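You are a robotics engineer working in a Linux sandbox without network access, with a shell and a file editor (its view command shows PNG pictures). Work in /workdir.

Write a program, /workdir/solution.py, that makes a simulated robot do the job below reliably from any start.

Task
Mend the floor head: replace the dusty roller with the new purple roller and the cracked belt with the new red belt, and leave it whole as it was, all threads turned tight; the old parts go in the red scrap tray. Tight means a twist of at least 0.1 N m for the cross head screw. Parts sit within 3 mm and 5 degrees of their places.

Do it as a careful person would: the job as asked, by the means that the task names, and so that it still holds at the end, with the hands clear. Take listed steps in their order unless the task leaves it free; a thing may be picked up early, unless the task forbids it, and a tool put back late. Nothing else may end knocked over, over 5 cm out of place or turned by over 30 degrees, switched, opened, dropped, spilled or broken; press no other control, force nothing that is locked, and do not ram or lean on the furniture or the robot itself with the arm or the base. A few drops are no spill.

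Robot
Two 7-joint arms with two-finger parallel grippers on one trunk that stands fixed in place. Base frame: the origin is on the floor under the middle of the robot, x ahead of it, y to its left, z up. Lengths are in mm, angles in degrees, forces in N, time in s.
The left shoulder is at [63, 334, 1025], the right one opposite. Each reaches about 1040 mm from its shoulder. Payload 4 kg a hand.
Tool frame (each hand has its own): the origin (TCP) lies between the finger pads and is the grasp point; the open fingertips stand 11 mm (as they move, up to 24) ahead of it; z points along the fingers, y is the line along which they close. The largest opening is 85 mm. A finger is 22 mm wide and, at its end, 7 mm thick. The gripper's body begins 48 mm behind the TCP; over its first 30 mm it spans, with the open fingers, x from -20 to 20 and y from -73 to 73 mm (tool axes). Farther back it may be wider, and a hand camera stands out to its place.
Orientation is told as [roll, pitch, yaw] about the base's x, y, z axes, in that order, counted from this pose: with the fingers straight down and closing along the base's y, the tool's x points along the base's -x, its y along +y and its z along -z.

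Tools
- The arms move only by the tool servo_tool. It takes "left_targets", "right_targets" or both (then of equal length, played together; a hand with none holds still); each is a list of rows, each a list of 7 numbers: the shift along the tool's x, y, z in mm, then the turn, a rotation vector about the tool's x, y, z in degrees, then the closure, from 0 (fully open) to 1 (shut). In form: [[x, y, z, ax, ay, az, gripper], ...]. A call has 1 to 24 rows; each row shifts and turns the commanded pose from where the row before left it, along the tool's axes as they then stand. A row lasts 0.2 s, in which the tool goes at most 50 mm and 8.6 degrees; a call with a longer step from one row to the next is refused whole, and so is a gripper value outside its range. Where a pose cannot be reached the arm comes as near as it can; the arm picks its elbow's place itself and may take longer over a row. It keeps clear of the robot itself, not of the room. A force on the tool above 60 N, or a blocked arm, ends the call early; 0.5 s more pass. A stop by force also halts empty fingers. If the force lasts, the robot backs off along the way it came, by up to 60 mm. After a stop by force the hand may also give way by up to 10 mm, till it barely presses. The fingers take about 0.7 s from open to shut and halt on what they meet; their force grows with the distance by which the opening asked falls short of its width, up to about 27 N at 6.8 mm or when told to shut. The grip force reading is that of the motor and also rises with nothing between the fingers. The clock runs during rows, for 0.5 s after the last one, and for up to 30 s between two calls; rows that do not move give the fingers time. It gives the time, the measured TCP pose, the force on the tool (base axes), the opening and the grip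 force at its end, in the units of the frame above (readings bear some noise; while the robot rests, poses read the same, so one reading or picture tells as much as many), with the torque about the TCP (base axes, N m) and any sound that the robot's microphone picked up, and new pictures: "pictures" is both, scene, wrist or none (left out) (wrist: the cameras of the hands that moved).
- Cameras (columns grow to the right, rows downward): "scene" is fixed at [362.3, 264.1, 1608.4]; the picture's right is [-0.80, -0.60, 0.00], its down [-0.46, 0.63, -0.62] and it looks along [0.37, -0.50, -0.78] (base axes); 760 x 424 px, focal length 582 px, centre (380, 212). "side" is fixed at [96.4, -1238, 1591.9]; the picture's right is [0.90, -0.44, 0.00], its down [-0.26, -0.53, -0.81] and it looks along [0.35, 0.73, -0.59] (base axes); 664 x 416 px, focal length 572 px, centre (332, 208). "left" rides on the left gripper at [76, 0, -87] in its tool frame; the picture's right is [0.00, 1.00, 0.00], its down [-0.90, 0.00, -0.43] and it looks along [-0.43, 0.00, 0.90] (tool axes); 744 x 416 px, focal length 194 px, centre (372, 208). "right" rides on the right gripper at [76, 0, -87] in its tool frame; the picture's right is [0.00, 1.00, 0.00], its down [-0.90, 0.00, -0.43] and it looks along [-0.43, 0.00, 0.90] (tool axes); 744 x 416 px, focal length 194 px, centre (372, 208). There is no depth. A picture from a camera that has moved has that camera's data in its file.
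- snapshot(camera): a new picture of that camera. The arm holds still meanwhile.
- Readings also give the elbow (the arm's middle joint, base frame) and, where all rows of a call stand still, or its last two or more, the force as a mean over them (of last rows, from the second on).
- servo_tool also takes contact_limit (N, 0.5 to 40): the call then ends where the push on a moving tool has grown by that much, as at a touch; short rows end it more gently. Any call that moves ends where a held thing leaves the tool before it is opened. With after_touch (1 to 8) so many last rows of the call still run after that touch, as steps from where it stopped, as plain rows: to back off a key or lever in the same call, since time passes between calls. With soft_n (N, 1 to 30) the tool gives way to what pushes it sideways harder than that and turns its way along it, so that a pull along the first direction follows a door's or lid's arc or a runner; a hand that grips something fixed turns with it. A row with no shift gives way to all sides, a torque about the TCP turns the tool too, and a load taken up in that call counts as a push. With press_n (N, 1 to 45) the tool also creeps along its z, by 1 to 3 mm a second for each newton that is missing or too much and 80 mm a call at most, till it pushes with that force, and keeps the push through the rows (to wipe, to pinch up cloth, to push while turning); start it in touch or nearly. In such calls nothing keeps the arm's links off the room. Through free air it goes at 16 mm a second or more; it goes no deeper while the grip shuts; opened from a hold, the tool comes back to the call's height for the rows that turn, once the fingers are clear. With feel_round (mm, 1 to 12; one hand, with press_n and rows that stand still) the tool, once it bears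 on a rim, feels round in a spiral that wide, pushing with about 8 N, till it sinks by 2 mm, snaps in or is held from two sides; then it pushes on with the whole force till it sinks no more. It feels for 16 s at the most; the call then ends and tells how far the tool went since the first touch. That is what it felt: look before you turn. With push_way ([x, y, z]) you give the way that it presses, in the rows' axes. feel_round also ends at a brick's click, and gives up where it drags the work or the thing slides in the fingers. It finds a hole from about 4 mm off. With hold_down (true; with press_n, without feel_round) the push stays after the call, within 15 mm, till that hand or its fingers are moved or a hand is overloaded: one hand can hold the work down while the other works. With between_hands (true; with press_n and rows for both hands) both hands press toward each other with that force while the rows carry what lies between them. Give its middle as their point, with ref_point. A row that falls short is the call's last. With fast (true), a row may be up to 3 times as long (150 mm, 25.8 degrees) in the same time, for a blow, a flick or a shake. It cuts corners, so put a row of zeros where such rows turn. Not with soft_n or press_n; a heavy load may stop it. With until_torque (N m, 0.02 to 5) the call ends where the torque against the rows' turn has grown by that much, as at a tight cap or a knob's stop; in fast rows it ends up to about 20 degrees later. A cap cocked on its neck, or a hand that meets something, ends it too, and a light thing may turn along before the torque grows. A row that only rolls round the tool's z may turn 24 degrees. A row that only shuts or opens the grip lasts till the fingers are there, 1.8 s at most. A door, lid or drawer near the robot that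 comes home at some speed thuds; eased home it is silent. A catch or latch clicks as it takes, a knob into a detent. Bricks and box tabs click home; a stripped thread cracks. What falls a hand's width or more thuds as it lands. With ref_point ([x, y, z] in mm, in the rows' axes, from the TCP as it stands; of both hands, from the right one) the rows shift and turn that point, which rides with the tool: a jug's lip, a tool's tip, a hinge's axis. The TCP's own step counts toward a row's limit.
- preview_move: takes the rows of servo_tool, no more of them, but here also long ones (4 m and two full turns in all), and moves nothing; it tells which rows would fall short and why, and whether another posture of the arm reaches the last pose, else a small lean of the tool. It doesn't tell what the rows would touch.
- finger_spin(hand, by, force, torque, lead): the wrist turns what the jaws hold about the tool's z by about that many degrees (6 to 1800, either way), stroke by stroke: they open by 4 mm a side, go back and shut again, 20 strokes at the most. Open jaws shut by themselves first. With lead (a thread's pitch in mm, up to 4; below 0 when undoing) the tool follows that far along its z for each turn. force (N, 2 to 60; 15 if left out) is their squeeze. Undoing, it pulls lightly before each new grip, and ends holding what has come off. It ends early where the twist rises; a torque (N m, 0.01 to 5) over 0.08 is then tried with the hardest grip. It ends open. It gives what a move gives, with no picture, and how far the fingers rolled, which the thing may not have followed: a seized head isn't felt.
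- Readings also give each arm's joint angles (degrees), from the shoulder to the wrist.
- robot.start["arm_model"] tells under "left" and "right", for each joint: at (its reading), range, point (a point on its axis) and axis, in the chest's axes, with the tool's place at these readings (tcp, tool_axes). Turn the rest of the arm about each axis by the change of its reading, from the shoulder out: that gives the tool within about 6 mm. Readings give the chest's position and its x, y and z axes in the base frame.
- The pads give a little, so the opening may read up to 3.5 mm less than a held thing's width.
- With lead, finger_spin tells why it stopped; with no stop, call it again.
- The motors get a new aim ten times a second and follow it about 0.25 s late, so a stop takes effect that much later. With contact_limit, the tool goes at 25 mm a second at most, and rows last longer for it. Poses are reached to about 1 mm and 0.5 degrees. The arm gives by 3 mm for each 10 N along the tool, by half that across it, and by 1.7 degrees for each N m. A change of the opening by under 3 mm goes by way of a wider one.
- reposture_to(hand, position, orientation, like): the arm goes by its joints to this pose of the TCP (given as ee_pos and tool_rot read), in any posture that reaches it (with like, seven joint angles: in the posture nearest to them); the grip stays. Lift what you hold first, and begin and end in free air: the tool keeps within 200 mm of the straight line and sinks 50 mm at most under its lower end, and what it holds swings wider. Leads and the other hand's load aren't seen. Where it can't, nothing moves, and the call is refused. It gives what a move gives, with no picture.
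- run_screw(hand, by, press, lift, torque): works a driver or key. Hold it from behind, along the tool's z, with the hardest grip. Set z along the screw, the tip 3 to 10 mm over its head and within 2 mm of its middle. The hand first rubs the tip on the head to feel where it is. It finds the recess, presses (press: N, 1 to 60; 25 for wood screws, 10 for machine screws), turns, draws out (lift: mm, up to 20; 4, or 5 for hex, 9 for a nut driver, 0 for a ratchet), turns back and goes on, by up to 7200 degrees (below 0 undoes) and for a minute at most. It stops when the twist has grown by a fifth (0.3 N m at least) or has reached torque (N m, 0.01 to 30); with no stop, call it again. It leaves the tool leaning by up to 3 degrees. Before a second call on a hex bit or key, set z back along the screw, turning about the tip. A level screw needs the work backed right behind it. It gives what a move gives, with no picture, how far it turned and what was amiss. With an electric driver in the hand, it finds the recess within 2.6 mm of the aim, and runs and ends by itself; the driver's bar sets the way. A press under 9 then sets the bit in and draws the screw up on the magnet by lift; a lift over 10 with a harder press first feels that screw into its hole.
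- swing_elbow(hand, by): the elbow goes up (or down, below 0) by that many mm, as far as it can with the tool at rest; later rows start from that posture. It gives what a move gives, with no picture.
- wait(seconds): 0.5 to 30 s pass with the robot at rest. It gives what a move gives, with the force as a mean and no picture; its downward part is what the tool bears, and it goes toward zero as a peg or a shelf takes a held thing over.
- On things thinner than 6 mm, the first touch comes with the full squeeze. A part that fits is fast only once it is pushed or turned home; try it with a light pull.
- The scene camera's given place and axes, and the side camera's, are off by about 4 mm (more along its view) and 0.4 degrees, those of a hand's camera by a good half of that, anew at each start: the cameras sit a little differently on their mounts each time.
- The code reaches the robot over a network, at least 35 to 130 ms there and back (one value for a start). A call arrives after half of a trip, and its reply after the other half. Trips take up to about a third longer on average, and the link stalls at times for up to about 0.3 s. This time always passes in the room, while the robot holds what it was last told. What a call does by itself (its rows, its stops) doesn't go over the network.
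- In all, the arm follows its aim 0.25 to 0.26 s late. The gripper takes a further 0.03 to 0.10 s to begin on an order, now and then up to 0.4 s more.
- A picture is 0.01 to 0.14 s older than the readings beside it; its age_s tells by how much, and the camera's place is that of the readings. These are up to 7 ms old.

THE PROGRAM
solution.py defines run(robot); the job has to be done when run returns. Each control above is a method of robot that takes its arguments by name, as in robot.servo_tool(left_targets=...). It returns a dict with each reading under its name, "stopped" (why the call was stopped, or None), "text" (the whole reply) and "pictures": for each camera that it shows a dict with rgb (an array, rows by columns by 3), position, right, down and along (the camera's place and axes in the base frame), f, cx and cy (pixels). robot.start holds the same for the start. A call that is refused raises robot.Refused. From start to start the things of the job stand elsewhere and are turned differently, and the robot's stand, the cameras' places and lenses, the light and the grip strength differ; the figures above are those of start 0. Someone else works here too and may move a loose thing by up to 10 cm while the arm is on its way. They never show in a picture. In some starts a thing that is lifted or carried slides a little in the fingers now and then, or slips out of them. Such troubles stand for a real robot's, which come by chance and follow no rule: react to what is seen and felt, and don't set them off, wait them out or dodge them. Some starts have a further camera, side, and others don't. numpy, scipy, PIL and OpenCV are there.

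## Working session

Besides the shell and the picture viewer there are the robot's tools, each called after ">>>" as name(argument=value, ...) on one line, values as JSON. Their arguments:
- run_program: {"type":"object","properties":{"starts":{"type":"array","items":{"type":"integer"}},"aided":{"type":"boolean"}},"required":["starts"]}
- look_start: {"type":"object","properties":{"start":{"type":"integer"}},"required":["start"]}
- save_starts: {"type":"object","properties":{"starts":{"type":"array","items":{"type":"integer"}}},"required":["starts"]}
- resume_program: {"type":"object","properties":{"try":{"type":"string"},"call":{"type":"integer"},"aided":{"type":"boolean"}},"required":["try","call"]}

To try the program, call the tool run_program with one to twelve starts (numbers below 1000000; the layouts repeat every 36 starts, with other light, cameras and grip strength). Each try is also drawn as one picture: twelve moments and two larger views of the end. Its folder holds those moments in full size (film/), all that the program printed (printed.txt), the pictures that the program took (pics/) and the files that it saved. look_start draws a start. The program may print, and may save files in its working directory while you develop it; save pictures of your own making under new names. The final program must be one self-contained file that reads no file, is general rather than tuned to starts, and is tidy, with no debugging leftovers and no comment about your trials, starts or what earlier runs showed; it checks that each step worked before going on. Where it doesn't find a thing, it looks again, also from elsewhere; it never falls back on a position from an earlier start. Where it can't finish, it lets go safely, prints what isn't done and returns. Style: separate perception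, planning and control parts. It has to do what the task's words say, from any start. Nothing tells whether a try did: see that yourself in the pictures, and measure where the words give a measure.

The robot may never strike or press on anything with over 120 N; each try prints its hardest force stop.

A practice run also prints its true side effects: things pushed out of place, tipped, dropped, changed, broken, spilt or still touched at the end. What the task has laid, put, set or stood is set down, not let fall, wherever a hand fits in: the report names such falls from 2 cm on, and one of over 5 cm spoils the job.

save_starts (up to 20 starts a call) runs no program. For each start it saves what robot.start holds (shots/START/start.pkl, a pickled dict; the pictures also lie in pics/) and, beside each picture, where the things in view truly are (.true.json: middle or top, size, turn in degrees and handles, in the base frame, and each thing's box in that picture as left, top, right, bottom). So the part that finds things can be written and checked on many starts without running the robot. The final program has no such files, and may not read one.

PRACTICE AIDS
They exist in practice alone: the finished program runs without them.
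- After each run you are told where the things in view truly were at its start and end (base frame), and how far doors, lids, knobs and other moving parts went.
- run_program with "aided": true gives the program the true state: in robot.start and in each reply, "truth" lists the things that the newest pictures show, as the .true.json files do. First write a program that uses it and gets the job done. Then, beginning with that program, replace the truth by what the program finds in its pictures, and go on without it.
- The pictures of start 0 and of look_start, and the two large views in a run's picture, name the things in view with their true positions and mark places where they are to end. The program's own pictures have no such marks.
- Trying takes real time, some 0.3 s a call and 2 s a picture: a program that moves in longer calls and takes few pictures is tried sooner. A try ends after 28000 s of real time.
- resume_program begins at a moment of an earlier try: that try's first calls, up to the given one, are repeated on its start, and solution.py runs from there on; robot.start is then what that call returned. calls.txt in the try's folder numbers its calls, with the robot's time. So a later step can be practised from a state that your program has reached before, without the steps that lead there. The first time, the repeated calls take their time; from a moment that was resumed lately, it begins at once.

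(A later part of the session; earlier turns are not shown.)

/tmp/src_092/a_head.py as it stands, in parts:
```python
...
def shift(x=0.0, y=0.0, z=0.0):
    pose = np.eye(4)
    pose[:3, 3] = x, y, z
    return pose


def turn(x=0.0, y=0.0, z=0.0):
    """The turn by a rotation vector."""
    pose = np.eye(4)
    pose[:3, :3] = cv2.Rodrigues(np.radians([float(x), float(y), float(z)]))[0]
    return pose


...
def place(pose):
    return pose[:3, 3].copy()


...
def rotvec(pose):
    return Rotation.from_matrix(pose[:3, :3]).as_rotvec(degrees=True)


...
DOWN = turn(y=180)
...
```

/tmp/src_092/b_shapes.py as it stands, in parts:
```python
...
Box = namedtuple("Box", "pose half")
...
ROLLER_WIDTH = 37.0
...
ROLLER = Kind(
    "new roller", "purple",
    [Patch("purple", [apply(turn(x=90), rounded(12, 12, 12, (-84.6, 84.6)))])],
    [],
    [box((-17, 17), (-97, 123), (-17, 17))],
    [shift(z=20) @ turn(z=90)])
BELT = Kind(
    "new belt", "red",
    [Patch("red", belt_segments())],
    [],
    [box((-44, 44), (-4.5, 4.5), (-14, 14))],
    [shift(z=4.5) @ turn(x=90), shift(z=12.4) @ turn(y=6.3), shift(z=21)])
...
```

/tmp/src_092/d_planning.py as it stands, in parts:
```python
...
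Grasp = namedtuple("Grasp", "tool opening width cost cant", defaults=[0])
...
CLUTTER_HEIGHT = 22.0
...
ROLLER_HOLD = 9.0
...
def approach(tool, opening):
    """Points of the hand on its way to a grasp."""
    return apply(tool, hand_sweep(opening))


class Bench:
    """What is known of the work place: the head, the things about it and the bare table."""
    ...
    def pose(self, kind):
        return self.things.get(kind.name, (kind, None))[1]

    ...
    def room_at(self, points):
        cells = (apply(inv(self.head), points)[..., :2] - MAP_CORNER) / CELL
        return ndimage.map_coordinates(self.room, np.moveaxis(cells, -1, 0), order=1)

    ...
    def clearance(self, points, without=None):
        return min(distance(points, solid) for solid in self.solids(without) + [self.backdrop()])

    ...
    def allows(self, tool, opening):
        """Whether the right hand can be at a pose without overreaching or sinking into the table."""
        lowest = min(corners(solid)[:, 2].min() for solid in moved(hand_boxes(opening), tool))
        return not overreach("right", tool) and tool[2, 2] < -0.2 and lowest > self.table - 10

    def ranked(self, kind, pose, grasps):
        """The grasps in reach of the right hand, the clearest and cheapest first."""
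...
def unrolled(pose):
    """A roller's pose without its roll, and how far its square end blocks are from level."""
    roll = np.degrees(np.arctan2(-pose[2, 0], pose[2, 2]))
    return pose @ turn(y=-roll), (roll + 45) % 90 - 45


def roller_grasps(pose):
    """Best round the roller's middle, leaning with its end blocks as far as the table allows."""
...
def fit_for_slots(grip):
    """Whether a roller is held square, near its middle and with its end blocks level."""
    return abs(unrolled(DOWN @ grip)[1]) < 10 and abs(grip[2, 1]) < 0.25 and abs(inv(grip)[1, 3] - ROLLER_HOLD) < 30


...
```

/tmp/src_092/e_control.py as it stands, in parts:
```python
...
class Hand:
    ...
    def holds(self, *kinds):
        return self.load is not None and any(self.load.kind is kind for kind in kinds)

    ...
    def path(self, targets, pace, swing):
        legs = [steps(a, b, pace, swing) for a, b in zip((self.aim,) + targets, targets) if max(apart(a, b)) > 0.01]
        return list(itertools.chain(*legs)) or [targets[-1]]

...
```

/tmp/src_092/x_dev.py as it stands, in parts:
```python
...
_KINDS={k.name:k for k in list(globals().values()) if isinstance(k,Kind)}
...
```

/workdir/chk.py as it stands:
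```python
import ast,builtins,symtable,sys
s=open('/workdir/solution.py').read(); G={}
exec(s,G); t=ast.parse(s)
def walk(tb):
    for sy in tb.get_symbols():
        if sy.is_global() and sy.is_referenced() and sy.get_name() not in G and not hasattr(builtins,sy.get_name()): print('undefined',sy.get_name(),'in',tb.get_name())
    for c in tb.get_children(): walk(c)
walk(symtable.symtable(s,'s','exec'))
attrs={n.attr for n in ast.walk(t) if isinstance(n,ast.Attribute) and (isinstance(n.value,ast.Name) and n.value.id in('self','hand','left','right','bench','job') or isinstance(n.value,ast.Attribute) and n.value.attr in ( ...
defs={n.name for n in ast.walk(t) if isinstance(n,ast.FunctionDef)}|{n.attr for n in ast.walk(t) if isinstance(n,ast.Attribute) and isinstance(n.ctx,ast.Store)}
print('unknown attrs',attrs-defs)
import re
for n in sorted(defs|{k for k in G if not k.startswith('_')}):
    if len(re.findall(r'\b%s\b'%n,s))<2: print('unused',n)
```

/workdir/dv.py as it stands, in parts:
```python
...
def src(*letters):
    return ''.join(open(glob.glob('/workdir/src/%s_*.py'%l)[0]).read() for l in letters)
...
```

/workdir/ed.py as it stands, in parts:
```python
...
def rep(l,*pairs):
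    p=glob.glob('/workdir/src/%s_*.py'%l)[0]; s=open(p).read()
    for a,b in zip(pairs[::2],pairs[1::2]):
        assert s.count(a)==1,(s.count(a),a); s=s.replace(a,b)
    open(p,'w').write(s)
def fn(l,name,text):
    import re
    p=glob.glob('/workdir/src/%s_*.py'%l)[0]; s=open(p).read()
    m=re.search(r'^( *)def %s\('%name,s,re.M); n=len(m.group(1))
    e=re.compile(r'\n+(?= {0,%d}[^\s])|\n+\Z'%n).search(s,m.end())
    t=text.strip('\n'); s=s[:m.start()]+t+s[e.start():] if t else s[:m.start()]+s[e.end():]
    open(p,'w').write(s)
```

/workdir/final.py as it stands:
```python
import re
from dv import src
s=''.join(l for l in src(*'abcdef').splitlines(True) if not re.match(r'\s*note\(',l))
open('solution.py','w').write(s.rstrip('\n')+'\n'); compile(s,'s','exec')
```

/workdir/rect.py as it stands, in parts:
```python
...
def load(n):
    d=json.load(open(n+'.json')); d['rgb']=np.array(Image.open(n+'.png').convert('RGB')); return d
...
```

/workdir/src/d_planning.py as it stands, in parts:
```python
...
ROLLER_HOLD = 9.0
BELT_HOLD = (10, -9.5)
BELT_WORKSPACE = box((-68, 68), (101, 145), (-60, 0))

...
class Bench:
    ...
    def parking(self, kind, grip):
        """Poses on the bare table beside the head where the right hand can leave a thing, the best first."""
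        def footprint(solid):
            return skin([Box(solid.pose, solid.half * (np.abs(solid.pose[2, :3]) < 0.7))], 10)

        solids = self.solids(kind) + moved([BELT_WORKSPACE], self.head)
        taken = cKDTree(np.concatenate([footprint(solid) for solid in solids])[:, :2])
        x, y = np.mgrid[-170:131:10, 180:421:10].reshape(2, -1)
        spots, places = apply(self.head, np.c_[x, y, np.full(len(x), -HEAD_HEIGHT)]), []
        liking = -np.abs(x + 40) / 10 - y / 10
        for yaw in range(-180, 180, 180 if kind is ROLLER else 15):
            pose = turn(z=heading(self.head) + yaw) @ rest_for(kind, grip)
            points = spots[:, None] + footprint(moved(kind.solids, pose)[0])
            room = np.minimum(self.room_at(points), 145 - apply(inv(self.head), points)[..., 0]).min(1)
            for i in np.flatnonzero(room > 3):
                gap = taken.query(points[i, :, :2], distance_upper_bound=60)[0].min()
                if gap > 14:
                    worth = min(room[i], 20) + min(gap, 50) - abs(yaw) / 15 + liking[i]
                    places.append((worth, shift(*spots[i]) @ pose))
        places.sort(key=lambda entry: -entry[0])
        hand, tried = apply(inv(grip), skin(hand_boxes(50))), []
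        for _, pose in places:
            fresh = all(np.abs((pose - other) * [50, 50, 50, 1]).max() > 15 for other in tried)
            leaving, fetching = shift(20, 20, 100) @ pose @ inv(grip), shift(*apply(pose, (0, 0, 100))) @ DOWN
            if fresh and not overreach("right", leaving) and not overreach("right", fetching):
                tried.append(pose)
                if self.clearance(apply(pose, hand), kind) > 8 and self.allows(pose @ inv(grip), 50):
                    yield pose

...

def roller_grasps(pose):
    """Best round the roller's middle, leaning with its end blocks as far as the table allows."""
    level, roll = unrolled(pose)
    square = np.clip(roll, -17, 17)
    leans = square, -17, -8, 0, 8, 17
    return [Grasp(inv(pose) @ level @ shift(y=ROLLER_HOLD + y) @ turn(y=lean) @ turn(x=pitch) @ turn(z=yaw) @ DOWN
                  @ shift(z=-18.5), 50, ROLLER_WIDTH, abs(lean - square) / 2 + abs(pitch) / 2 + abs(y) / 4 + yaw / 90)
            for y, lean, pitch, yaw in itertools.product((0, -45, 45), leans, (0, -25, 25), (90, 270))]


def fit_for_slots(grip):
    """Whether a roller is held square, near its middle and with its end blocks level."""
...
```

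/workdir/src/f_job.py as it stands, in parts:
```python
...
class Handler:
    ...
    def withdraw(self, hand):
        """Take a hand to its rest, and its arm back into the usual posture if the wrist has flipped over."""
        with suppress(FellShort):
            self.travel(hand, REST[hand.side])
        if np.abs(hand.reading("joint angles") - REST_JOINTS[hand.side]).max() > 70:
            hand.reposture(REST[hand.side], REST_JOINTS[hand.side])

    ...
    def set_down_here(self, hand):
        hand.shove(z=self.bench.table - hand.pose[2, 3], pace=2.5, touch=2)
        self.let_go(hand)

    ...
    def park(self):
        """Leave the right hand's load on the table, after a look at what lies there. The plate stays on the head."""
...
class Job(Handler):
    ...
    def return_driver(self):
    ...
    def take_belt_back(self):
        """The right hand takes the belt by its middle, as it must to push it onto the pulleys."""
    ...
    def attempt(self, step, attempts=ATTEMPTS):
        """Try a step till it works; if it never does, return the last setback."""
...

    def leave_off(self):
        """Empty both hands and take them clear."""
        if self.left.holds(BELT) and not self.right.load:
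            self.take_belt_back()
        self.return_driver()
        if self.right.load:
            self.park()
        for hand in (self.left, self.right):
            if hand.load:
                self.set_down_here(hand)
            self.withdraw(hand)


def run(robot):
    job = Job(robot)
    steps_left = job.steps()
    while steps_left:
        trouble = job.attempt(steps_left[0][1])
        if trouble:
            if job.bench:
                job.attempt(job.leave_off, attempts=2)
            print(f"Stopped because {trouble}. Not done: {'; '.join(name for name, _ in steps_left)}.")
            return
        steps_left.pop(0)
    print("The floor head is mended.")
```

View /workdir/start0/pics/000_scene.png

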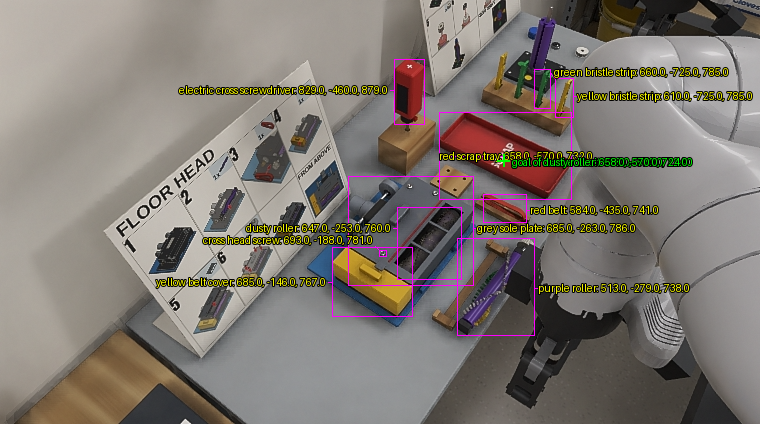

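```bash
cd /workdir; cat dv.py; cat > /tmp/q1.py <<'E'
import sys,pickle; sys.path.insert(0,'/workdir')
from dv import src
exec(src(*'abcdefx'))
def bench(p):
    st=pickle.load(open(p,'rb')); B=st['B']; b=Bench(B['head']); vars(b).update(B,things={n:(_KINDS[n],p) for n,p in B['things'].items()},fixtures=[Box(*x) for x in B['fixtures']]); return b
import glob
for p in sys.argv[1:]:
    b=bench(p); pose=b.pose(ROLLER); print(p,place(pose),rotvec(pose),unrolled(pose)[1])
    for g in b.ranked(ROLLER,pose,roller_grasps(pose))[:8]:
        tool=pose@g.tool; pts=approach(tool,g.opening)
        print('  cost %.1f'%g.cost,'z',tool[:3,2].round(2)*100,'gap %.1f'%b.clearance(pts,ROLLER),'room %.1f'%b.room_at(pts[pts[:,2]<b.table+CLUTTER_HEIGHT]).min(initial=4),'low %.1f'%(pts[:,2].min()-b.table),'roll %.1f'%unrolled(DOWN@inv(g.tool))[1],fit_for_slots(inv(g.tool)))
E
python /tmp/q1.py runs/093_start216/state7.pkl runs/093_start252/state7.pkl $(ls -d runs/*start72/state7.pkl | tail -1)
```

```text
import pickle, numpy as np, cv2
from PIL import Image
def loadv(s,run='031'): return pickle.load(open(f'/workdir/runs/{run}_start{s}/views.pkl','rb'))
def save(ims,cols,sc=1,name='m'):
    ims=[cv2.resize(i,None,fx=sc,fy=sc,interpolation=cv2.INTER_CUBIC if sc>1 else cv2.INTER_AREA) if sc!=1 else i for i in ims]
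    w=max(i.shape[1] for i in ims);h=max(i.shape[0] for i in ims)
    W=Image.new('RGB',(w*cols,h*((len(ims)+cols-1)//cols)))
    for i,im in enumerate(ims): W.paste(Image.fromarray(im),(w*(i%cols),h*(i//cols)))
    W.save('/workdir/pics/'+name+'.png')
import glob
def src(*letters):
    return ''.join(open(glob.glob('/workdir/src/%s_*.py'%l)[0]).read() for l in letters)
class FH:
    def __init__(s): s.mount_fix=np.eye(4); s.base_fix=np.eye(4); s.pose=np.eye(4)
def mkviews(G,s,run='031'):
    V=loadv(s,run); H={'left':FH(),'right':FH()}; out={}
    for k,v in V.items():
        bl=[G['Box'](b.pose,b.half+2) for side,(T,w) in v['hands'].items() for b in G['moved'](G['hand_boxes'](w)[:(10 if side==v['side'] else None)],T)]
        out[k]=G['View'](v['pic'],H[v['side']],bl); out[k].raw=v['pic']['rgb']; out[k].truth=v['truth']; out[k].tool=v['hands'][v['side']][0]
    return out
def tru(V,n):
    for v in V.values():
        for t in v.truth:
            if t['name']==n: return t
def overlay(G,v,shape,pose,blockers=(),sc=3,pad=25,crop=True):
    im=cv2.resize(v.raw,None,fx=sc,fy=sc,interpolation=cv2.INTER_CUBIC); allp=[]
    for p in shape:
        P,N=G['outline'](v,p.parts,pose,blockers)
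        if not len(P): continue
        uv=v.project(G['apply'](pose,P)); e=G['edge_offsets'](v,p.colour,uv,N,3); allp.append(uv)
        for q,ee in zip(uv,e): cv2.circle(im,tuple(np.int32(np.round(((q+.5)*sc-.5)))),1 if sc>=3 else 0,(0,255,0) if abs(ee)<.6 else (0,255,255) if abs(ee)<1.2 else (255,255,255) if ee==ee else (0,0,255),-1)
    if not crop or not allp: return im if not crop else im[:10,:10]
    a=np.concatenate(allp); lo=np.maximum(a.min(0)-pad,0).astype(int)*sc; hi=(a.max(0)+pad).astype(int)*sc
    return im[lo[1]:hi[1],lo[0]:hi[0]]
np.set_printoptions(precision=2,suppress=True,linewidth=170)
def calib(G,s):
    V=mkviews(G,s); t=tru(V,'grey sole plate')['centre']; H={}
    for pre in ('','l_'): H[pre]=G['fit']([v for k,v in V.items() if k[:-1] in (pre+'s',pre+'c')],G['HEAD'],G['shift'](t[0],t[1]-5,780),[20,20,20,0,0,5],calibrate=True).pose
    return V,H
import json
def oldview(G,run,name,hand,w):
    d=json.load(open(f'/workdir/runs/{run}_start26/{name}.json')); d['rgb']=np.array(Image.open(f'/workdir/runs/{run}_start26/{name}.png').convert('RGB'))
    t=G['turn']; T=G['shift'](*d['tcp'])@t(z=d['rot'][2])@t(y=d['rot'][1])@t(x=d['rot'][0])@G['DOWN']
    v=G['View'](d,hand,[G['Box'](b.pose,b.half+2) for b in G['moved'](G['hand_boxes'](w)[:10],T)]); v.raw=d['rgb']; v.truth=d['truth']; v.tool=T; return v
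def runviews(G,run):
    d=glob.glob(f'/workdir/runs/{run}*')[0] if not glob.glob(f'/workdir/runs/{run}') else f'/workdir/runs/{run}'; f=open(d+'/views.pkl','rb'); out=[]
    while True:
        try: r=pickle.load(f)
        except EOFError: return out
        h=FH(); h.mount_fix=r['mount']; h.base_fix=r['base']; p=dict(r['pic'],rgb=cv2.imread(d+'/v%03d.png'%len(out))[...,::-1].copy())
        v=G['View'](p,h,[G['Box'](*b) for b in r['blockers']]); v.raw=p['rgb']; v.truth=r['truth']; v.r=r; v.tool=r['right']; out.append(v)
def wire(G,v,boxes,sc=2):
    im=cv2.resize(v.raw,None,fx=sc,fy=sc,interpolation=cv2.INTER_CUBIC)
    for b in boxes:
        uv=np.int32((v.project(G['corners'](b))+.5)*sc)
        for i in range(8):
            for k in (1,2,4):
                if not i&k: cv2.line(im,tuple(map(int,uv[i])),tuple(map(int,uv[i|k])),(0,255,0),1)
    return im
def bench(G,run,k):
    B=pickle.load(open(f'/workdir/runs/{run}/state{k}.pkl','rb'))['B']; K={k.name:k for k in list(G.values()) if isinstance(k,G['Kind'])}
    b=G['Bench'](B['head']); vars(b).update(B,things={n:(K[n],p) for n,p in B['things'].items()},fixtures=[G['Box'](*x) for x in B['fixtures']]); return b
def plan(G,b,extra=()):
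    im=cv2.resize(np.uint8(np.dstack([np.where(b.room>0,220,90)]*3)),None,fx=3,fy=3,interpolation=cv2.INTER_NEAREST)
    for s,c in [(s,(0,0,255)) for s in b.solids()]+[(s,(255,0,0)) for s in extra]:
        p=(G['apply'](np.linalg.inv(b.head),G['corners'](s))[:,:2]-G['MAP_CORNER'])[:,::-1]; cv2.polylines(im,[cv2.convexHull(np.int32(p))],True,c,1)
    return im
runs/093_start216/state7.pkl [ 513.3 -265.3  738.8] [ -0.8   0.  178. ] 0.5000056223888549
  cost 9.2 z [ 29.  -1. -96.] gap 63.8 room 0.0 low 7.0 roll -16.5 False
  cost 1.0 z [   1.   -0. -100.] gap 50.1 room -2.2 low 15.9 roll 0.0 True
  cost 1.3 z [  -0.   -0. -100.] gap 49.5 room -2.1 low 16.2 roll 0.5 True
  cost 11.2 z [ 29.  -1. -96.] gap 63.8 room 0.0 low 7.0 roll -16.5 False
  cost 3.0 z [   1.   -0. -100.] gap 50.1 room -2.2 low 15.9 roll 0.0 True
  cost 3.3 z [  -0.   -0. -100.] gap 49.5 room -2.1 low 16.2 roll 0.5 True
  cost 12.2 z [   1.   -0. -100.] gap 51.6 room 0.0 low 15.9 roll 0.0 False
  cost 12.5 z [  -0.   -0. -100.] gap 50.9 room 0.0 low 16.2 roll 0.5 False
runs/093_start252/state7.pkl [ 513.8 -267.6  739.5] [  0.8  -0.  178.1] -0.499997533265784
  cost 1.0 z [  -1.    0. -100.] gap 49.0 room -0.3 low 16.2 roll 0.0 True
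  cost 1.2 z [  -0.   -0. -100.] gap 49.6 room -0.4 low 16.5 roll -0.5 True
  cost 3.0 z [  -1.    0. -100.] gap 49.0 room -0.3 low 16.2 roll 0.0 True
  cost 3.2 z [  -0.   -0. -100.] gap 49.6 room -0.4 low 16.5 roll -0.5 True
  cost 5.2 z [ 14.  -0. -99.] gap 59.1 room -0.5 low 12.1 roll -8.5 True
  cost 7.2 z [ 14.  -0. -99.] gap 59.1 room -0.5 low 12.1 roll -8.5 True
  cost 9.7 z [ 29.  -1. -96.] gap 64.0 room 0.0 low 7.2 roll -17.5 False
  cost 11.7 z [ 29.  -1. -96.] gap 64.0 room 0.0 low 7.2 roll -17.5 False
runs/072_start72/state7.pkl [ 512.5 -265.9  739. ] [ -1.6   0.  178.1] 1.000001430306341
  cost 1.0 z [   2.   -0. -100.] gap 51.0 room -0.6 low 16.1 roll 0.0 True
  cost 1.5 z [  -0.   -0. -100.] gap 49.6 room -0.5 low 16.7 roll 1.0 True
  cost 3.0 z [   2.   -0. -100.] gap 51.0 room -0.6 low 16.1 roll 0.0 True
  cost 3.5 z [  -0.   -0. -100.] gap 49.6 room -0.5 low 16.7 roll 1.0 True
  cost 4.5 z [ 14.  -0. -99.] gap 59.1 room -0.7 low 12.3 roll -7.0 True
  cost 9.0 z [ 29.  -1. -96.] gap 64.0 room 0.0 low 7.5 roll -16.0 False
  cost 6.5 z [ 14.  -0. -99.] gap 59.1 room -0.7 low 12.3 roll -7.0 True
  cost 11.0 z [ 29.  -1. -96.] gap 64.0 room 0.0 low 7.5 roll -16.0 False/tmp/q1.py:5: DeprecationWarning: Pickle, copy, and deepcopy support will be removed from itertools in Python 3.14.
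  st=pickle.load(open(p,'rb')); B=st['B']; b=Bench(B['head']); vars(b).update(B,things={n:(_KINDS[n],p) for n,p in B['things'].items()},fixtures=[Box(*x) for x in B['fixtures']]); return b
```

```bash
cd /workdir; cat ed.py; cat h.py | head -70; cat > /tmp/e1.py <<'E'
from ed import *
rep('d','''        for yaw in range(-180, 180, 180 if kind is ROLLER else 15):
''','''        for yaw in ROLLER_PARKING_YAWS if kind is ROLLER else range(-180, 180, 15):
''','''BELT_HOLD = (10, -9.5)
''','''# A roller is laid down so that it cannot roll towards the table's edge.
ROLLER_PARKING_YAWS = (-180, -160, -140, 0, 20, 40, 140, 160)
BELT_HOLD = (10, -9.5)
''')
fn('d','roller_grasps','''def roller_grasps(pose):
    """Best round the roller's middle, leaning with its end blocks as far as the table allows."""
    level, roll = unrolled(pose)
    square, grasps = np.clip(roll, -17, 17), []
    for y, lean, pitch, yaw in itertools.product((0, -45, 45), (square, -17, -8, 0, 8, 17), (0, -25, 25), (90, 270)):
        tool = (inv(pose) @ level @ shift(y=ROLLER_HOLD + y) @ turn(y=lean) @ turn(x=pitch) @ turn(z=yaw) @ DOWN
                @ shift(z=-18.5))
        cost = abs(lean - square) / 2 + abs(pitch) / 2 + abs(y) / 4 + yaw / 90 + 6 * (not fit_for_slots(inv(tool)))
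        grasps.append(Grasp(tool, 50, ROLLER_WIDTH, cost))
    return grasps
''')
rep('f','''    def leave_off(self):
        """Empty both hands and take them clear."""
        if self.left.holds(BELT) and not self.right.load:
            self.take_belt_back()
        self.return_driver()
        if self.right.load:
            self.park()
        for hand in (self.left, self.right):
            if hand.load:
                self.set_down_here(hand)
            self.withdraw(hand)
''','''    def put_away(self):
        """Bring what the hands hold to its stand or to a free place on the table."""
        if self.left.holds(BELT) and not self.right.load:
            self.take_belt_back()
        self.return_driver()
        if self.right.load:
            self.park()

    def clear_hands(self):
        """Set down on the spot what is still held, and take the hands clear."""
        for hand in (self.left, self.right):
            if hand.load:
                self.set_down_here(hand)
            self.withdraw(hand)

    def leave_off(self):
        if self.bench:
            self.attempt(self.put_away, attempts=2)
            self.attempt(self.clear_hands, attempts=2)
''','''            if job.bench:
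                job.attempt(job.leave_off, attempts=2)
''','''            job.leave_off()
''')
E
PYTHONPATH=. python /tmp/e1.py; diff -r /tmp/src_092 src | head -90;  python /tmp/q1.py runs/093_start216/state7.pkl 2>/dev/null
```

```text
import glob
def rep(l,*pairs):
    p=glob.glob('/workdir/src/%s_*.py'%l)[0]; s=open(p).read()
    for a,b in zip(pairs[::2],pairs[1::2]):
        assert s.count(a)==1,(s.count(a),a); s=s.replace(a,b)
    open(p,'w').write(s)
def fn(l,name,text):
    import re
    p=glob.glob('/workdir/src/%s_*.py'%l)[0]; s=open(p).read()
    m=re.search(r'^( *)def %s\('%name,s,re.M); n=len(m.group(1))
    e=re.compile(r'\n+(?= {0,%d}[^\s])|\n+\Z'%n).search(s,m.end())
    t=text.strip('\n'); s=s[:m.start()]+t+s[e.start():] if t else s[:m.start()]+s[e.end():]
    open(p,'w').write(s)

def fresh(job,S):
    for h in (job.left,job.right): h.aim=h.pose; h.closure=1-min(h.width,85)/85
    if job.driver_home is not None: job.bench.fixtures=moved(HEAD.solids,job.bench.head)+moved([DRIVER_STAND],job.driver_home)
    return S
def fcover(job,S):
    fresh(job,S); job.bench.fallen.add(COVER.name); return S

def sinks(job,S):
    for o in ((0,0),(1,0),(0,-1),(-1,0),(0,1),(0,0),(-2,0),(-1,1),(-1,-1),(0,0),(-1,0),(0,0)):
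        note('OFFSET',o,job.sink_driver(*o)); job.right.shove(z=job.driver_home[2,3]+85-job.right.load_pose[2,3],pace=8)
    job.return_driver()

def nudgeit(job,S):
    fresh(job,S); job.bench.note(BELT,job.bench.head@BELT_SEAT); job.nudge_belt_home()

def sinks2(job,S):
    for o in ((0,0),(0,0),(1.5,0),(0,-1.5),(-1.5,0),(0,1.5),(0,0)):
        note('OFFSET',o,job.sink_driver(*o)); job.right.shove(z=job.driver_home[2,3]+85-job.right.load_pose[2,3],pace=8)
    job.return_driver()

def unfit(job,S):
    f=Job.roller_sits_right; c=itertools.count(1)
    Job.roller_sits_right=lambda s: f(s) and next(c)!=2
    return S
diff -r /tmp/src_092/d_planning.py src/d_planning.py
17a18,19
> # A roller is laid down so that it cannot roll towards the table's edge.
> ROLLER_PARKING_YAWS = (-180, -160, -140, 0, 20, 40, 140, 160)
204c206
<         for yaw in range(-180, 180, 180 if kind is ROLLER else 15):
---
>         for yaw in ROLLER_PARKING_YAWS if kind is ROLLER else range(-180, 180, 15):
301,305c303,309
<     square = np.clip(roll, -17, 17)
<     leans = square, -17, -8, 0, 8, 17
<     return [Grasp(inv(pose) @ level @ shift(y=ROLLER_HOLD + y) @ turn(y=lean) @ turn(x=pitch) @ turn(z=yaw) @ DOWN
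<                   @ shift(z=-18.5), 50, ROLLER_WIDTH, abs(lean - square) / 2 + abs(pitch) / 2 + abs(y) / 4 + yaw / 90)
<             for y, lean, pitch, yaw in itertools.product((0, -45, 45), leans, (0, -25, 25), (90, 270))]
---
>     square, grasps = np.clip(roll, -17, 17), []
>     for y, lean, pitch, yaw in itertools.product((0, -45, 45), (square, -17, -8, 0, 8, 17), (0, -25, 25), (90, 270)):
>         tool = (inv(pose) @ level @ shift(y=ROLLER_HOLD + y) @ turn(y=lean) @ turn(x=pitch) @ turn(z=yaw) @ DOWN
>                 @ shift(z=-18.5))
>         cost = abs(lean - square) / 2 + abs(pitch) / 2 + abs(y) / 4 + yaw / 90 + 6 * (not fit_for_slots(inv(tool)))
>         grasps.append(Grasp(tool, 50, ROLLER_WIDTH, cost))
>     return grasps
diff -r /tmp/src_092/f_job.py src/f_job.py
820,821c820,821
<     def leave_off(self):
<         """Empty both hands and take them clear."""
---
>     def put_away(self):
>         """Bring what the hands hold to its stand or to a free place on the table."""
826a827,829
> 
>     def clear_hands(self):
>         """Set down on the spot what is still held, and take the hands clear."""
831a835,839
>     def leave_off(self):
>         if self.bench:
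>             self.attempt(self.put_away, attempts=2)
>             self.attempt(self.clear_hands, attempts=2)
> 
839,840c847
<             if job.bench:
<                 job.attempt(job.leave_off, attempts=2)
---
>             job.leave_off()
runs/093_start216/state7.pkl [ 513.3 -265.3  738.8] [ -0.8   0.  178. ] 0.5000056223888549
  cost 1.0 z [   1.   -0. -100.] gap 50.1 room -2.2 low 15.9 roll 0.0 True
  cost 1.3 z [  -0.   -0. -100.] gap 49.5 room -2.1 low 16.2 roll 0.5 True
  cost 3.0 z [   1.   -0. -100.] gap 50.1 room -2.2 low 15.9 roll 0.0 True
  cost 3.3 z [  -0.   -0. -100.] gap 49.5 room -2.1 low 16.2 roll 0.5 True
  cost 4.7 z [ 14.  -0. -99.] gap 58.9 room -2.3 low 11.8 roll -7.5 True
  cost 15.2 z [ 29.  -1. -96.] gap 63.8 room 0.0 low 7.0 roll -16.5 False
  cost 6.7 z [ 14.  -0. -99.] gap 58.9 room -2.3 low 11.8 roll -7.5 True
  cost 17.2 z [ 29.  -1. -96.] gap 63.8 room 0.0 low 7.0 roll -16.5 False
```

```bash
cd /workdir; cat >> h.py <<'E'

def leaning(job,S):
    global roller_grasps
    f=roller_grasps; c=itertools.count()
    roller_grasps=lambda pose: f(pose) if next(c) else [g for g in f(pose) if (pose@g.tool)[0,2]>0.25]
    return S
E
grep -n "def take_roller" -A14 src/f_job.py | head -30; python mk.py 14 7 093_start216:7:8:leaning 093_start252:7:8 093_start288:7:8:leaning
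```

```text
524:    def take_roller(self, kind):
525-        """No fingers fit beside a roller in the head: the left hand raises it by its pulley for the right one."""
526-        left, right, head, pose = self.left, self.right, self.bench.head, self.bench.pose(kind)
527-        if not self.bench.in_channel(pose):
528-            self.take(kind, roller_grasps)
529-            return
530-        end = max(apply(inv(head) @ pose, ROLLER_MIDDLE + [(0, -105, 0), (0, 105, 0)]), key=lambda point: point[1])
531-        pulley, lifted = (head @ shift(*point) @ turn(x=-35) @ turn(z=90) @ DOWN @ shift(z=-16)
532-                          for point in (end, (-38, end[1] - 4, 34)))
533-        middle = head @ shift(-38.5, 13, 7) @ turn(x=14)
534-        hold = middle @ turn(z=90) @ DOWN @ shift(z=-18)
535-        right.spread(45)
536-        self.travel(right, shift(y=-40) @ hold @ shift(z=-80))
537-        left.spread(42)
538-        self.travel(left, pulley @ shift(z=-60))
resume 093_start216 call 209 t 421.0
resume 093_start252 call 208 t 391.4
resume 093_start288 call 211 t 396.7/workdir/mk.py:6: DeprecationWarning: Pickle, copy, and deepcopy support will be removed from itertools in Python 3.14.
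  r,first,last,hook=(x+':').split(':')[:4]; d=glob.glob(f'runs/{r}')[0] if glob.glob(f'runs/{r}') else glob.glob(f'runs/{r}*')[0]; b=open(f'{d}/state{first}.pkl','rb').read(); n=pickle.loads(b)['n']
```

>>> resume_program(try="093_start216", call=209)

```text
start 216: the program ran to its end; ended at 545 s after 68 calls; force stops 0; side effects: none; picture: runs/094_start216/film.png
truly, at the start (base frame, mm): purple roller middle [513.0, -279.0, 738.0], turned 88.0 degrees; red belt middle [584.0, -435.0, 741.0], turned -90.0 degrees; yellow belt cover middle [685.0, -146.0, 767.0], turned -90.0 degrees; grey sole plate middle [685.0, -263.0, 786.0], turned -90.0 degrees; dusty roller middle [647.0, -253.0, 760.0], turned -90.0 degrees; scrap top [658.0, -570.0, 724.0], turned -90.0 degrees; yellow bristle strip middle [610.0, -725.0, 785.0], turned -90.0 degrees; green bristle strip middle [660.0, -725.0, 785.0], turned -90.0 degrees; red scrap tray middle [658.0, -570.0, 732.0], turned -90.0 degrees; green bristle strip middle [710.0, -725.0, 785.0], turned -90.0 degrees; electric cross screwdriver middle [829.0, -460.0, 879.0], turned -90.0 degrees; yellow bristle strip middle [760.0, -725.0, 785.0], turned -90.0 degrees
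truly, at the end (base frame, mm): purple roller middle [647.0, -254.0, 760.0], turned -90.0 degrees; red belt middle [584.0, -435.0, 741.0], turned -90.0 degrees; yellow belt cover middle [645.0, -41.0, 747.0], turned -90.0 degrees; grey sole plate middle [751.0, -282.0, 792.0], turned -90.0 degrees; cross head screw middle [758.0, -207.0, 787.0], turned 66.0 degrees; cross head screw middle [806.0, -224.0, 788.0], turned -59.0 degrees; dusty roller middle [660.0, -584.0, 742.0], turned 0.0 degrees; cracked belt middle [658.0, -542.0, 737.0], turned -90.0 degrees; scrap top [659.0, -571.0, 724.0], turned -90.0 degrees; leaflet middle [901.0, -90.0, 868.0], turned -87.0 degrees; electric cross screwdriver middle [831.0, -459.0, 879.0], turned -90.0 degrees; blue mailer right front ear middle [477.0, 461.0, 721.0], turned to -0.0 degrees (shut 90.0, open 0.0); blue mailer right wall top middle [560.0, 415.0, 721.0], turned to 0.0 degrees (shut 90.0, open 0.0); blue mailer right inner wall middle [560.0, 381.0, 721.0], turned to 0.0 degrees (shut 90.0, open 0.0); blue mailer right outer wall middle [560.0, 450.0, 721.0], turned to -0.0 degrees (shut 90.0, open 0.0); blue mailer front wall middle [475.0, 580.0, 721.0], turned to 0.0 degrees (shut 90.0, open 0.0)
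truly, parts that move: blue mailer right front ear turns from 90 (shut) to 0 (open) degrees: -0 at the start, -0 to -0 on the way, -0 at the end; blue mailer right wall top turns from 90 (shut) to 0 (open) degrees: 0 at the start, 0 to 0 on the way, 0 at the end; blue mailer right inner wall turns from 90 (shut) to 0 (open) degrees: 0 at the start, 0 to 0 on the way, 0 at the end; blue mailer right outer wall turns from 90 (shut) to 0 (open) degrees: -0 at the start, -0 to -0 on the way, -0 at the end; blue mailer front wall turns from 90 (shut) to 0 (open) degrees: 0 at the start, 0 to 0 on the way, 0 at the end; blue mailer right back ear turns from 90 (shut) to 0 (open) degrees: 0 at the start, 0 to 0 on the way, 0 at the end; electric cross screwdriver shaft turns from 0 (shut) to 360 (open) degrees: 12305.8 at the start, 12305.8 to 12305.8 on the way, 12305.8 at the end; blue mailer right lid wing turns from 90 (shut) to 0 (open) degrees: 0 at the start, 0 to 0 on the way, 0 at the end
ok 0
```

>>> resume_program(try="093_start252", call=208)

```text
start 252: the program ran to its end; ended at 500 s after 66 calls; force stops 0; side effects: none; picture: runs/095_start252/film.png
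truly, at the start (base frame, mm): purple roller middle [513.0, -279.0, 738.0], turned 88.0 degrees; red belt middle [584.0, -435.0, 741.0], turned -90.0 degrees; yellow belt cover middle [685.0, -146.0, 767.0], turned -90.0 degrees; grey sole plate middle [685.0, -263.0, 786.0], turned -90.0 degrees; dusty roller middle [647.0, -253.0, 760.0], turned -90.0 degrees; scrap top [658.0, -570.0, 724.0], turned -90.0 degrees; address label middle [713.0, 250.0, 795.0], turned -90.0 degrees; red scrap tray middle [658.0, -570.0, 732.0], turned -90.0 degrees; electric cross screwdriver middle [829.0, -460.0, 879.0], turned -90.0 degrees; yellow bristle strip middle [610.0, -725.0, 785.0], turned -90.0 degrees; label feeder middle [761.0, 250.0, 757.0], turned -90.0 degrees; green bristle strip middle [660.0, -725.0, 785.0], turned -90.0 degrees; way bar (green end pushed in: it drives in; red: o middle [834.0, -460.0, 828.0], slid to -5.0 (shut -5.0, open 5.0)
truly, at the end (base frame, mm): purple roller middle [647.0, -253.0, 760.0], turned -90.0 degrees; red belt middle [584.0, -435.0, 741.0], turned -90.0 degrees; yellow belt cover middle [645.0, -44.0, 747.0], turned -90.0 degrees; grey sole plate middle [751.0, -281.0, 792.0], turned -90.0 degrees; cross head screw middle [759.0, -207.0, 787.0], turned -47.0 degrees; cross head screw middle [807.0, -224.0, 788.0], turned 174.0 degrees; dusty roller middle [659.0, -594.0, 742.0], turned 180.0 degrees; cracked belt middle [658.0, -547.0, 737.0], turned -90.0 degrees; scrap top [658.0, -569.0, 724.0], turned -90.0 degrees; leaflet middle [901.0, -90.0, 868.0], turned -87.0 degrees; electric cross screwdriver middle [829.0, -461.0, 879.0], turned -91.0 degrees; way bar (green end pushed in: it drives in; red: o middle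 [834.0, -461.0, 828.0], slid to -5.0 (shut -5.0, open 5.0); blue mailer right front ear middle [476.0, 461.0, 721.0], turned to -0.0 degrees (shut 90.0, open 0.0); blue mailer right wall top middle [560.0, 415.0, 721.0], turned to 0.0 degrees (shut 90.0, open 0.0); blue mailer right inner wall middle [560.0, 381.0, 721.0], turned to 0.0 degrees (shut 90.0, open 0.0); blue mailer right outer wall middle [560.0, 450.0, 721.0], turned to -0.0 degrees (shut 90.0, open 0.0)
truly, parts that move: way bar (green end pushed in: it drives in; red: o slides from -5 (shut) to 5 (open) mm: -5 at the start, -5 to -5 on the way, -5 at the end; blue mailer right front ear turns from 90 (shut) to 0 (open) degrees: -0 at the start, -0 to -0 on the way, -0 at the end; blue mailer right wall top turns from 90 (shut) to 0 (open) degrees: 0 at the start, 0 to 0 on the way, 0 at the end; blue mailer right inner wall turns from 90 (shut) to 0 (open) degrees: 0 at the start, 0 to 0 on the way, 0 at the end; blue mailer right outer wall turns from 90 (shut) to 0 (open) degrees: -0 at the start, -0 to -0 on the way, -0 at the end; blue mailer front wall turns from 90 (shut) to 0 (open) degrees: 0 at the start, 0 to 0 on the way, 0 at the end; blue mailer right back ear turns from 90 (shut) to 0 (open) degrees: 0 at the start, 0 to 0 on the way, 0 at the end; blue mailer back wall turns from 90 (shut) to 0 (open) degrees: -0 at the start, -0 to -0 on the way, -0 at the end
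ok 0
```

>>> resume_program(try="093_start288", call=211)

```text
start 288: the program ran to its end; ended at 505 s after 61 calls; force stops 0; side effects: none; picture: runs/096_start288/film.png
truly, at the start (base frame, mm): purple roller middle [513.0, -279.0, 738.0], turned 88.0 degrees; red belt middle [584.0, -435.0, 741.0], turned -90.0 degrees; yellow belt cover middle [685.0, -146.0, 767.0], turned -90.0 degrees; grey sole plate middle [685.0, -263.0, 786.0], turned -90.0 degrees; cross head screw middle [693.0, -188.0, 781.0], turned -90.0 degrees; cross head screw middle [741.0, -205.0, 781.0], turned -90.0 degrees; dusty roller middle [647.0, -253.0, 760.0], turned -90.0 degrees; scrap top [658.0, -570.0, 724.0], turned -90.0 degrees; electric cross screwdriver middle [829.0, -460.0, 879.0], turned -90.0 degrees; red scrap tray middle [658.0, -570.0, 732.0], turned -90.0 degrees; way bar (green end pushed in: it drives in; red: o middle [834.0, -460.0, 828.0], slid to -5.0 (shut -5.0, open 5.0); yellow bristle strip middle [610.0, -725.0, 785.0], turned -90.0 degrees; electric cross screwdriver shaft middle [828.0, -460.0, 775.0], turned to 0.0 degrees (shut 0.0, open 360.0); green bristle strip middle [660.0, -725.0, 785.0], turned -90.0 degrees; green bristle strip middle [710.0, -725.0, 785.0], turned -90.0 degrees
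truly, at the end (base frame, mm): purple roller middle [647.0, -254.0, 760.0], turned -90.0 degrees; red belt middle [584.0, -435.0, 741.0], turned -90.0 degrees; yellow belt cover middle [646.0, -44.0, 747.0], turned -90.0 degrees; grey sole plate middle [749.0, -282.0, 792.0], turned -90.0 degrees; cross head screw middle [757.0, -207.0, 787.0], turned -34.0 degrees; cross head screw middle [805.0, -224.0, 788.0], turned 63.0 degrees; dusty roller middle [657.0, -591.0, 742.0], turned -180.0 degrees; cracked belt middle [659.0, -543.0, 737.0], turned -90.0 degrees; scrap top [658.0, -570.0, 724.0], turned -90.0 degrees; leaflet middle [901.0, -90.0, 868.0], turned -87.0 degrees; electric cross screwdriver middle [829.0, -460.0, 879.0], turned -90.0 degrees; blue mailer right front ear middle [477.0, 461.0, 721.0], turned to -0.0 degrees (shut 90.0, open 0.0); blue mailer right wall top middle [560.0, 415.0, 721.0], turned to 0.0 degrees (shut 90.0, open 0.0); blue mailer right inner wall middle [560.0, 381.0, 721.0], turned to 0.0 degrees (shut 90.0, open 0.0); blue mailer right outer wall middle [560.0, 450.0, 721.0], turned to -0.0 degrees (shut 90.0, open 0.0); red scrap tray middle [658.0, -570.0, 732.0], turned -90.0 degrees
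truly, parts that move: way bar (green end pushed in: it drives in; red: o slides from -5 (shut) to 5 (open) mm: -5 at the start, -5 to -5 on the way, -5 at the end; electric cross screwdriver shaft turns from 0 (shut) to 360 (open) degrees: 0 at the start, 0 to 11484 on the way, 11484 at the end; blue mailer right front ear turns from 90 (shut) to 0 (open) degrees: -0 at the start, -0 to -0 on the way, -0 at the end; blue mailer right wall top turns from 90 (shut) to 0 (open) degrees: 0 at the start, 0 to 0 on the way, 0 at the end; blue mailer right inner wall turns from 90 (shut) to 0 (open) degrees: 0 at the start, 0 to 0 on the way, 0 at the end; blue mailer right outer wall turns from 90 (shut) to 0 (open) degrees: -0 at the start, -0 to -0 on the way, -0 at the end; blue mailer front wall turns from 90 (shut) to 0 (open) degrees: 0 at the start, 0 to 0 on the way, 0 at the end; blue mailer right back ear turns from 90 (shut) to 0 (open) degrees: 0 at the start, 0 to 0 on the way, 0 at the end
ok 0
```

```bash
cd /workdir; for r in 094_start216 095_start252 096_start288; do echo $r; grep "^GAUGE\|^SPOT new\|SETBACK" runs/$r/log.txt | cut -c1-130; grep -c preview runs/$r/log.txt; done; python final.py; python chk.py | grep -v "in top"; awk 'length>120' solution.py; wc -l solution.py; grep -n "note(" solution.py | grep -v "bench.note\|self.note\|def note" ; rm -rf /tmp/src_097; cp -r src /tmp/src_097
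```

```text
094_start216
SPOT new roller [ 512.9 -278.   738.1] [  0.8   0.  178. ] | T 
GAUGE new roller [ 512.7 -277.5  783.5] [  3.1  -0.3 178.1] d [ 0.3 -0.7  1. ] [-0.1 -1.5  0. ] 0.64 188 | T 
SPOT new roller [639.5  78.5 738.2] [  0.6   2.2 -69.8] | T 
GAUGE new roller [638.7  78.3 783.8] [ -1.6  -2.  -69.9] d [-0.  -1.7  1. ] [ 0.7 -4.5 -0. ] 0.68 157 | T 
GAUGE new roller [ 645.9 -251.4  820.4] [ 0.5  2.7 -0.1] d [0.1 1.1 1. ] [ 0.5  2.5 -0. ] 0.63 148 | T 
7
095_start252
SPOT new roller [ 513.5 -280.   738.9] [  0.8  -0.  178.2] | T 
GAUGE new roller [ 513.  -281.3  784.9] [ -2.4  -2.6 177.9] d [0.3 1.2 1.7] [-1.7  2.   0.2] 0.59 158 | T 
GAUGE new roller [ 648.3 -257.3  818.6] [  3.1 -11.9  -0.8] d [-0.1 -2.4 -1.2] [  2.9 -12.   -0.6] 0.49 133 | T 
SPOT new roller [630.5  60.9 738.4] [ 14.6  21.  -68.5] | T 
GAUGE new roller [632.2  61.3 786.5] [ 14.4  19.2 -68.9] d [-0.4  0.3  3.4] [ 1.1 -1.5  0.1] 0.46 126 | T 
GAUGE new roller [ 647.7 -253.1  820.3] [-1.1  0.2 -0.3] d [-0.  -0.5  0.2] [-1.1  0.  -0.1] 0.49 136 | T 
5
096_start288
SPOT new roller [ 512.  -279.2  737.6] [ -0.   -0.4 178. ] | T 
GAUGE new roller [ 513.1 -279.6  784.9] [  0.6  -0.9 178. ] d [ 0.3 -0.2  1.1] [-0.3 -0.5  0.1] 0.61 185 | T 
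SPOT new roller [647.2  76.3 737.9] [ -0.6  -0.9 -70.4] | T 
GAUGE new roller [646.3  75.2 785.9] [ -1.3  -0.8 -70.4] d [-0.  -1.2  1.2] [-0.8 -0.  -0. ] 0.68 169 | T 
GAUGE new roller [ 646.4 -252.7  820.7] [0.7 3.4 0.1] d [-0.   1.3  0.9] [0.8 3.5 0. ] 0.61 152 | T 
3
unknown attrs set()
1965 solution.py
```

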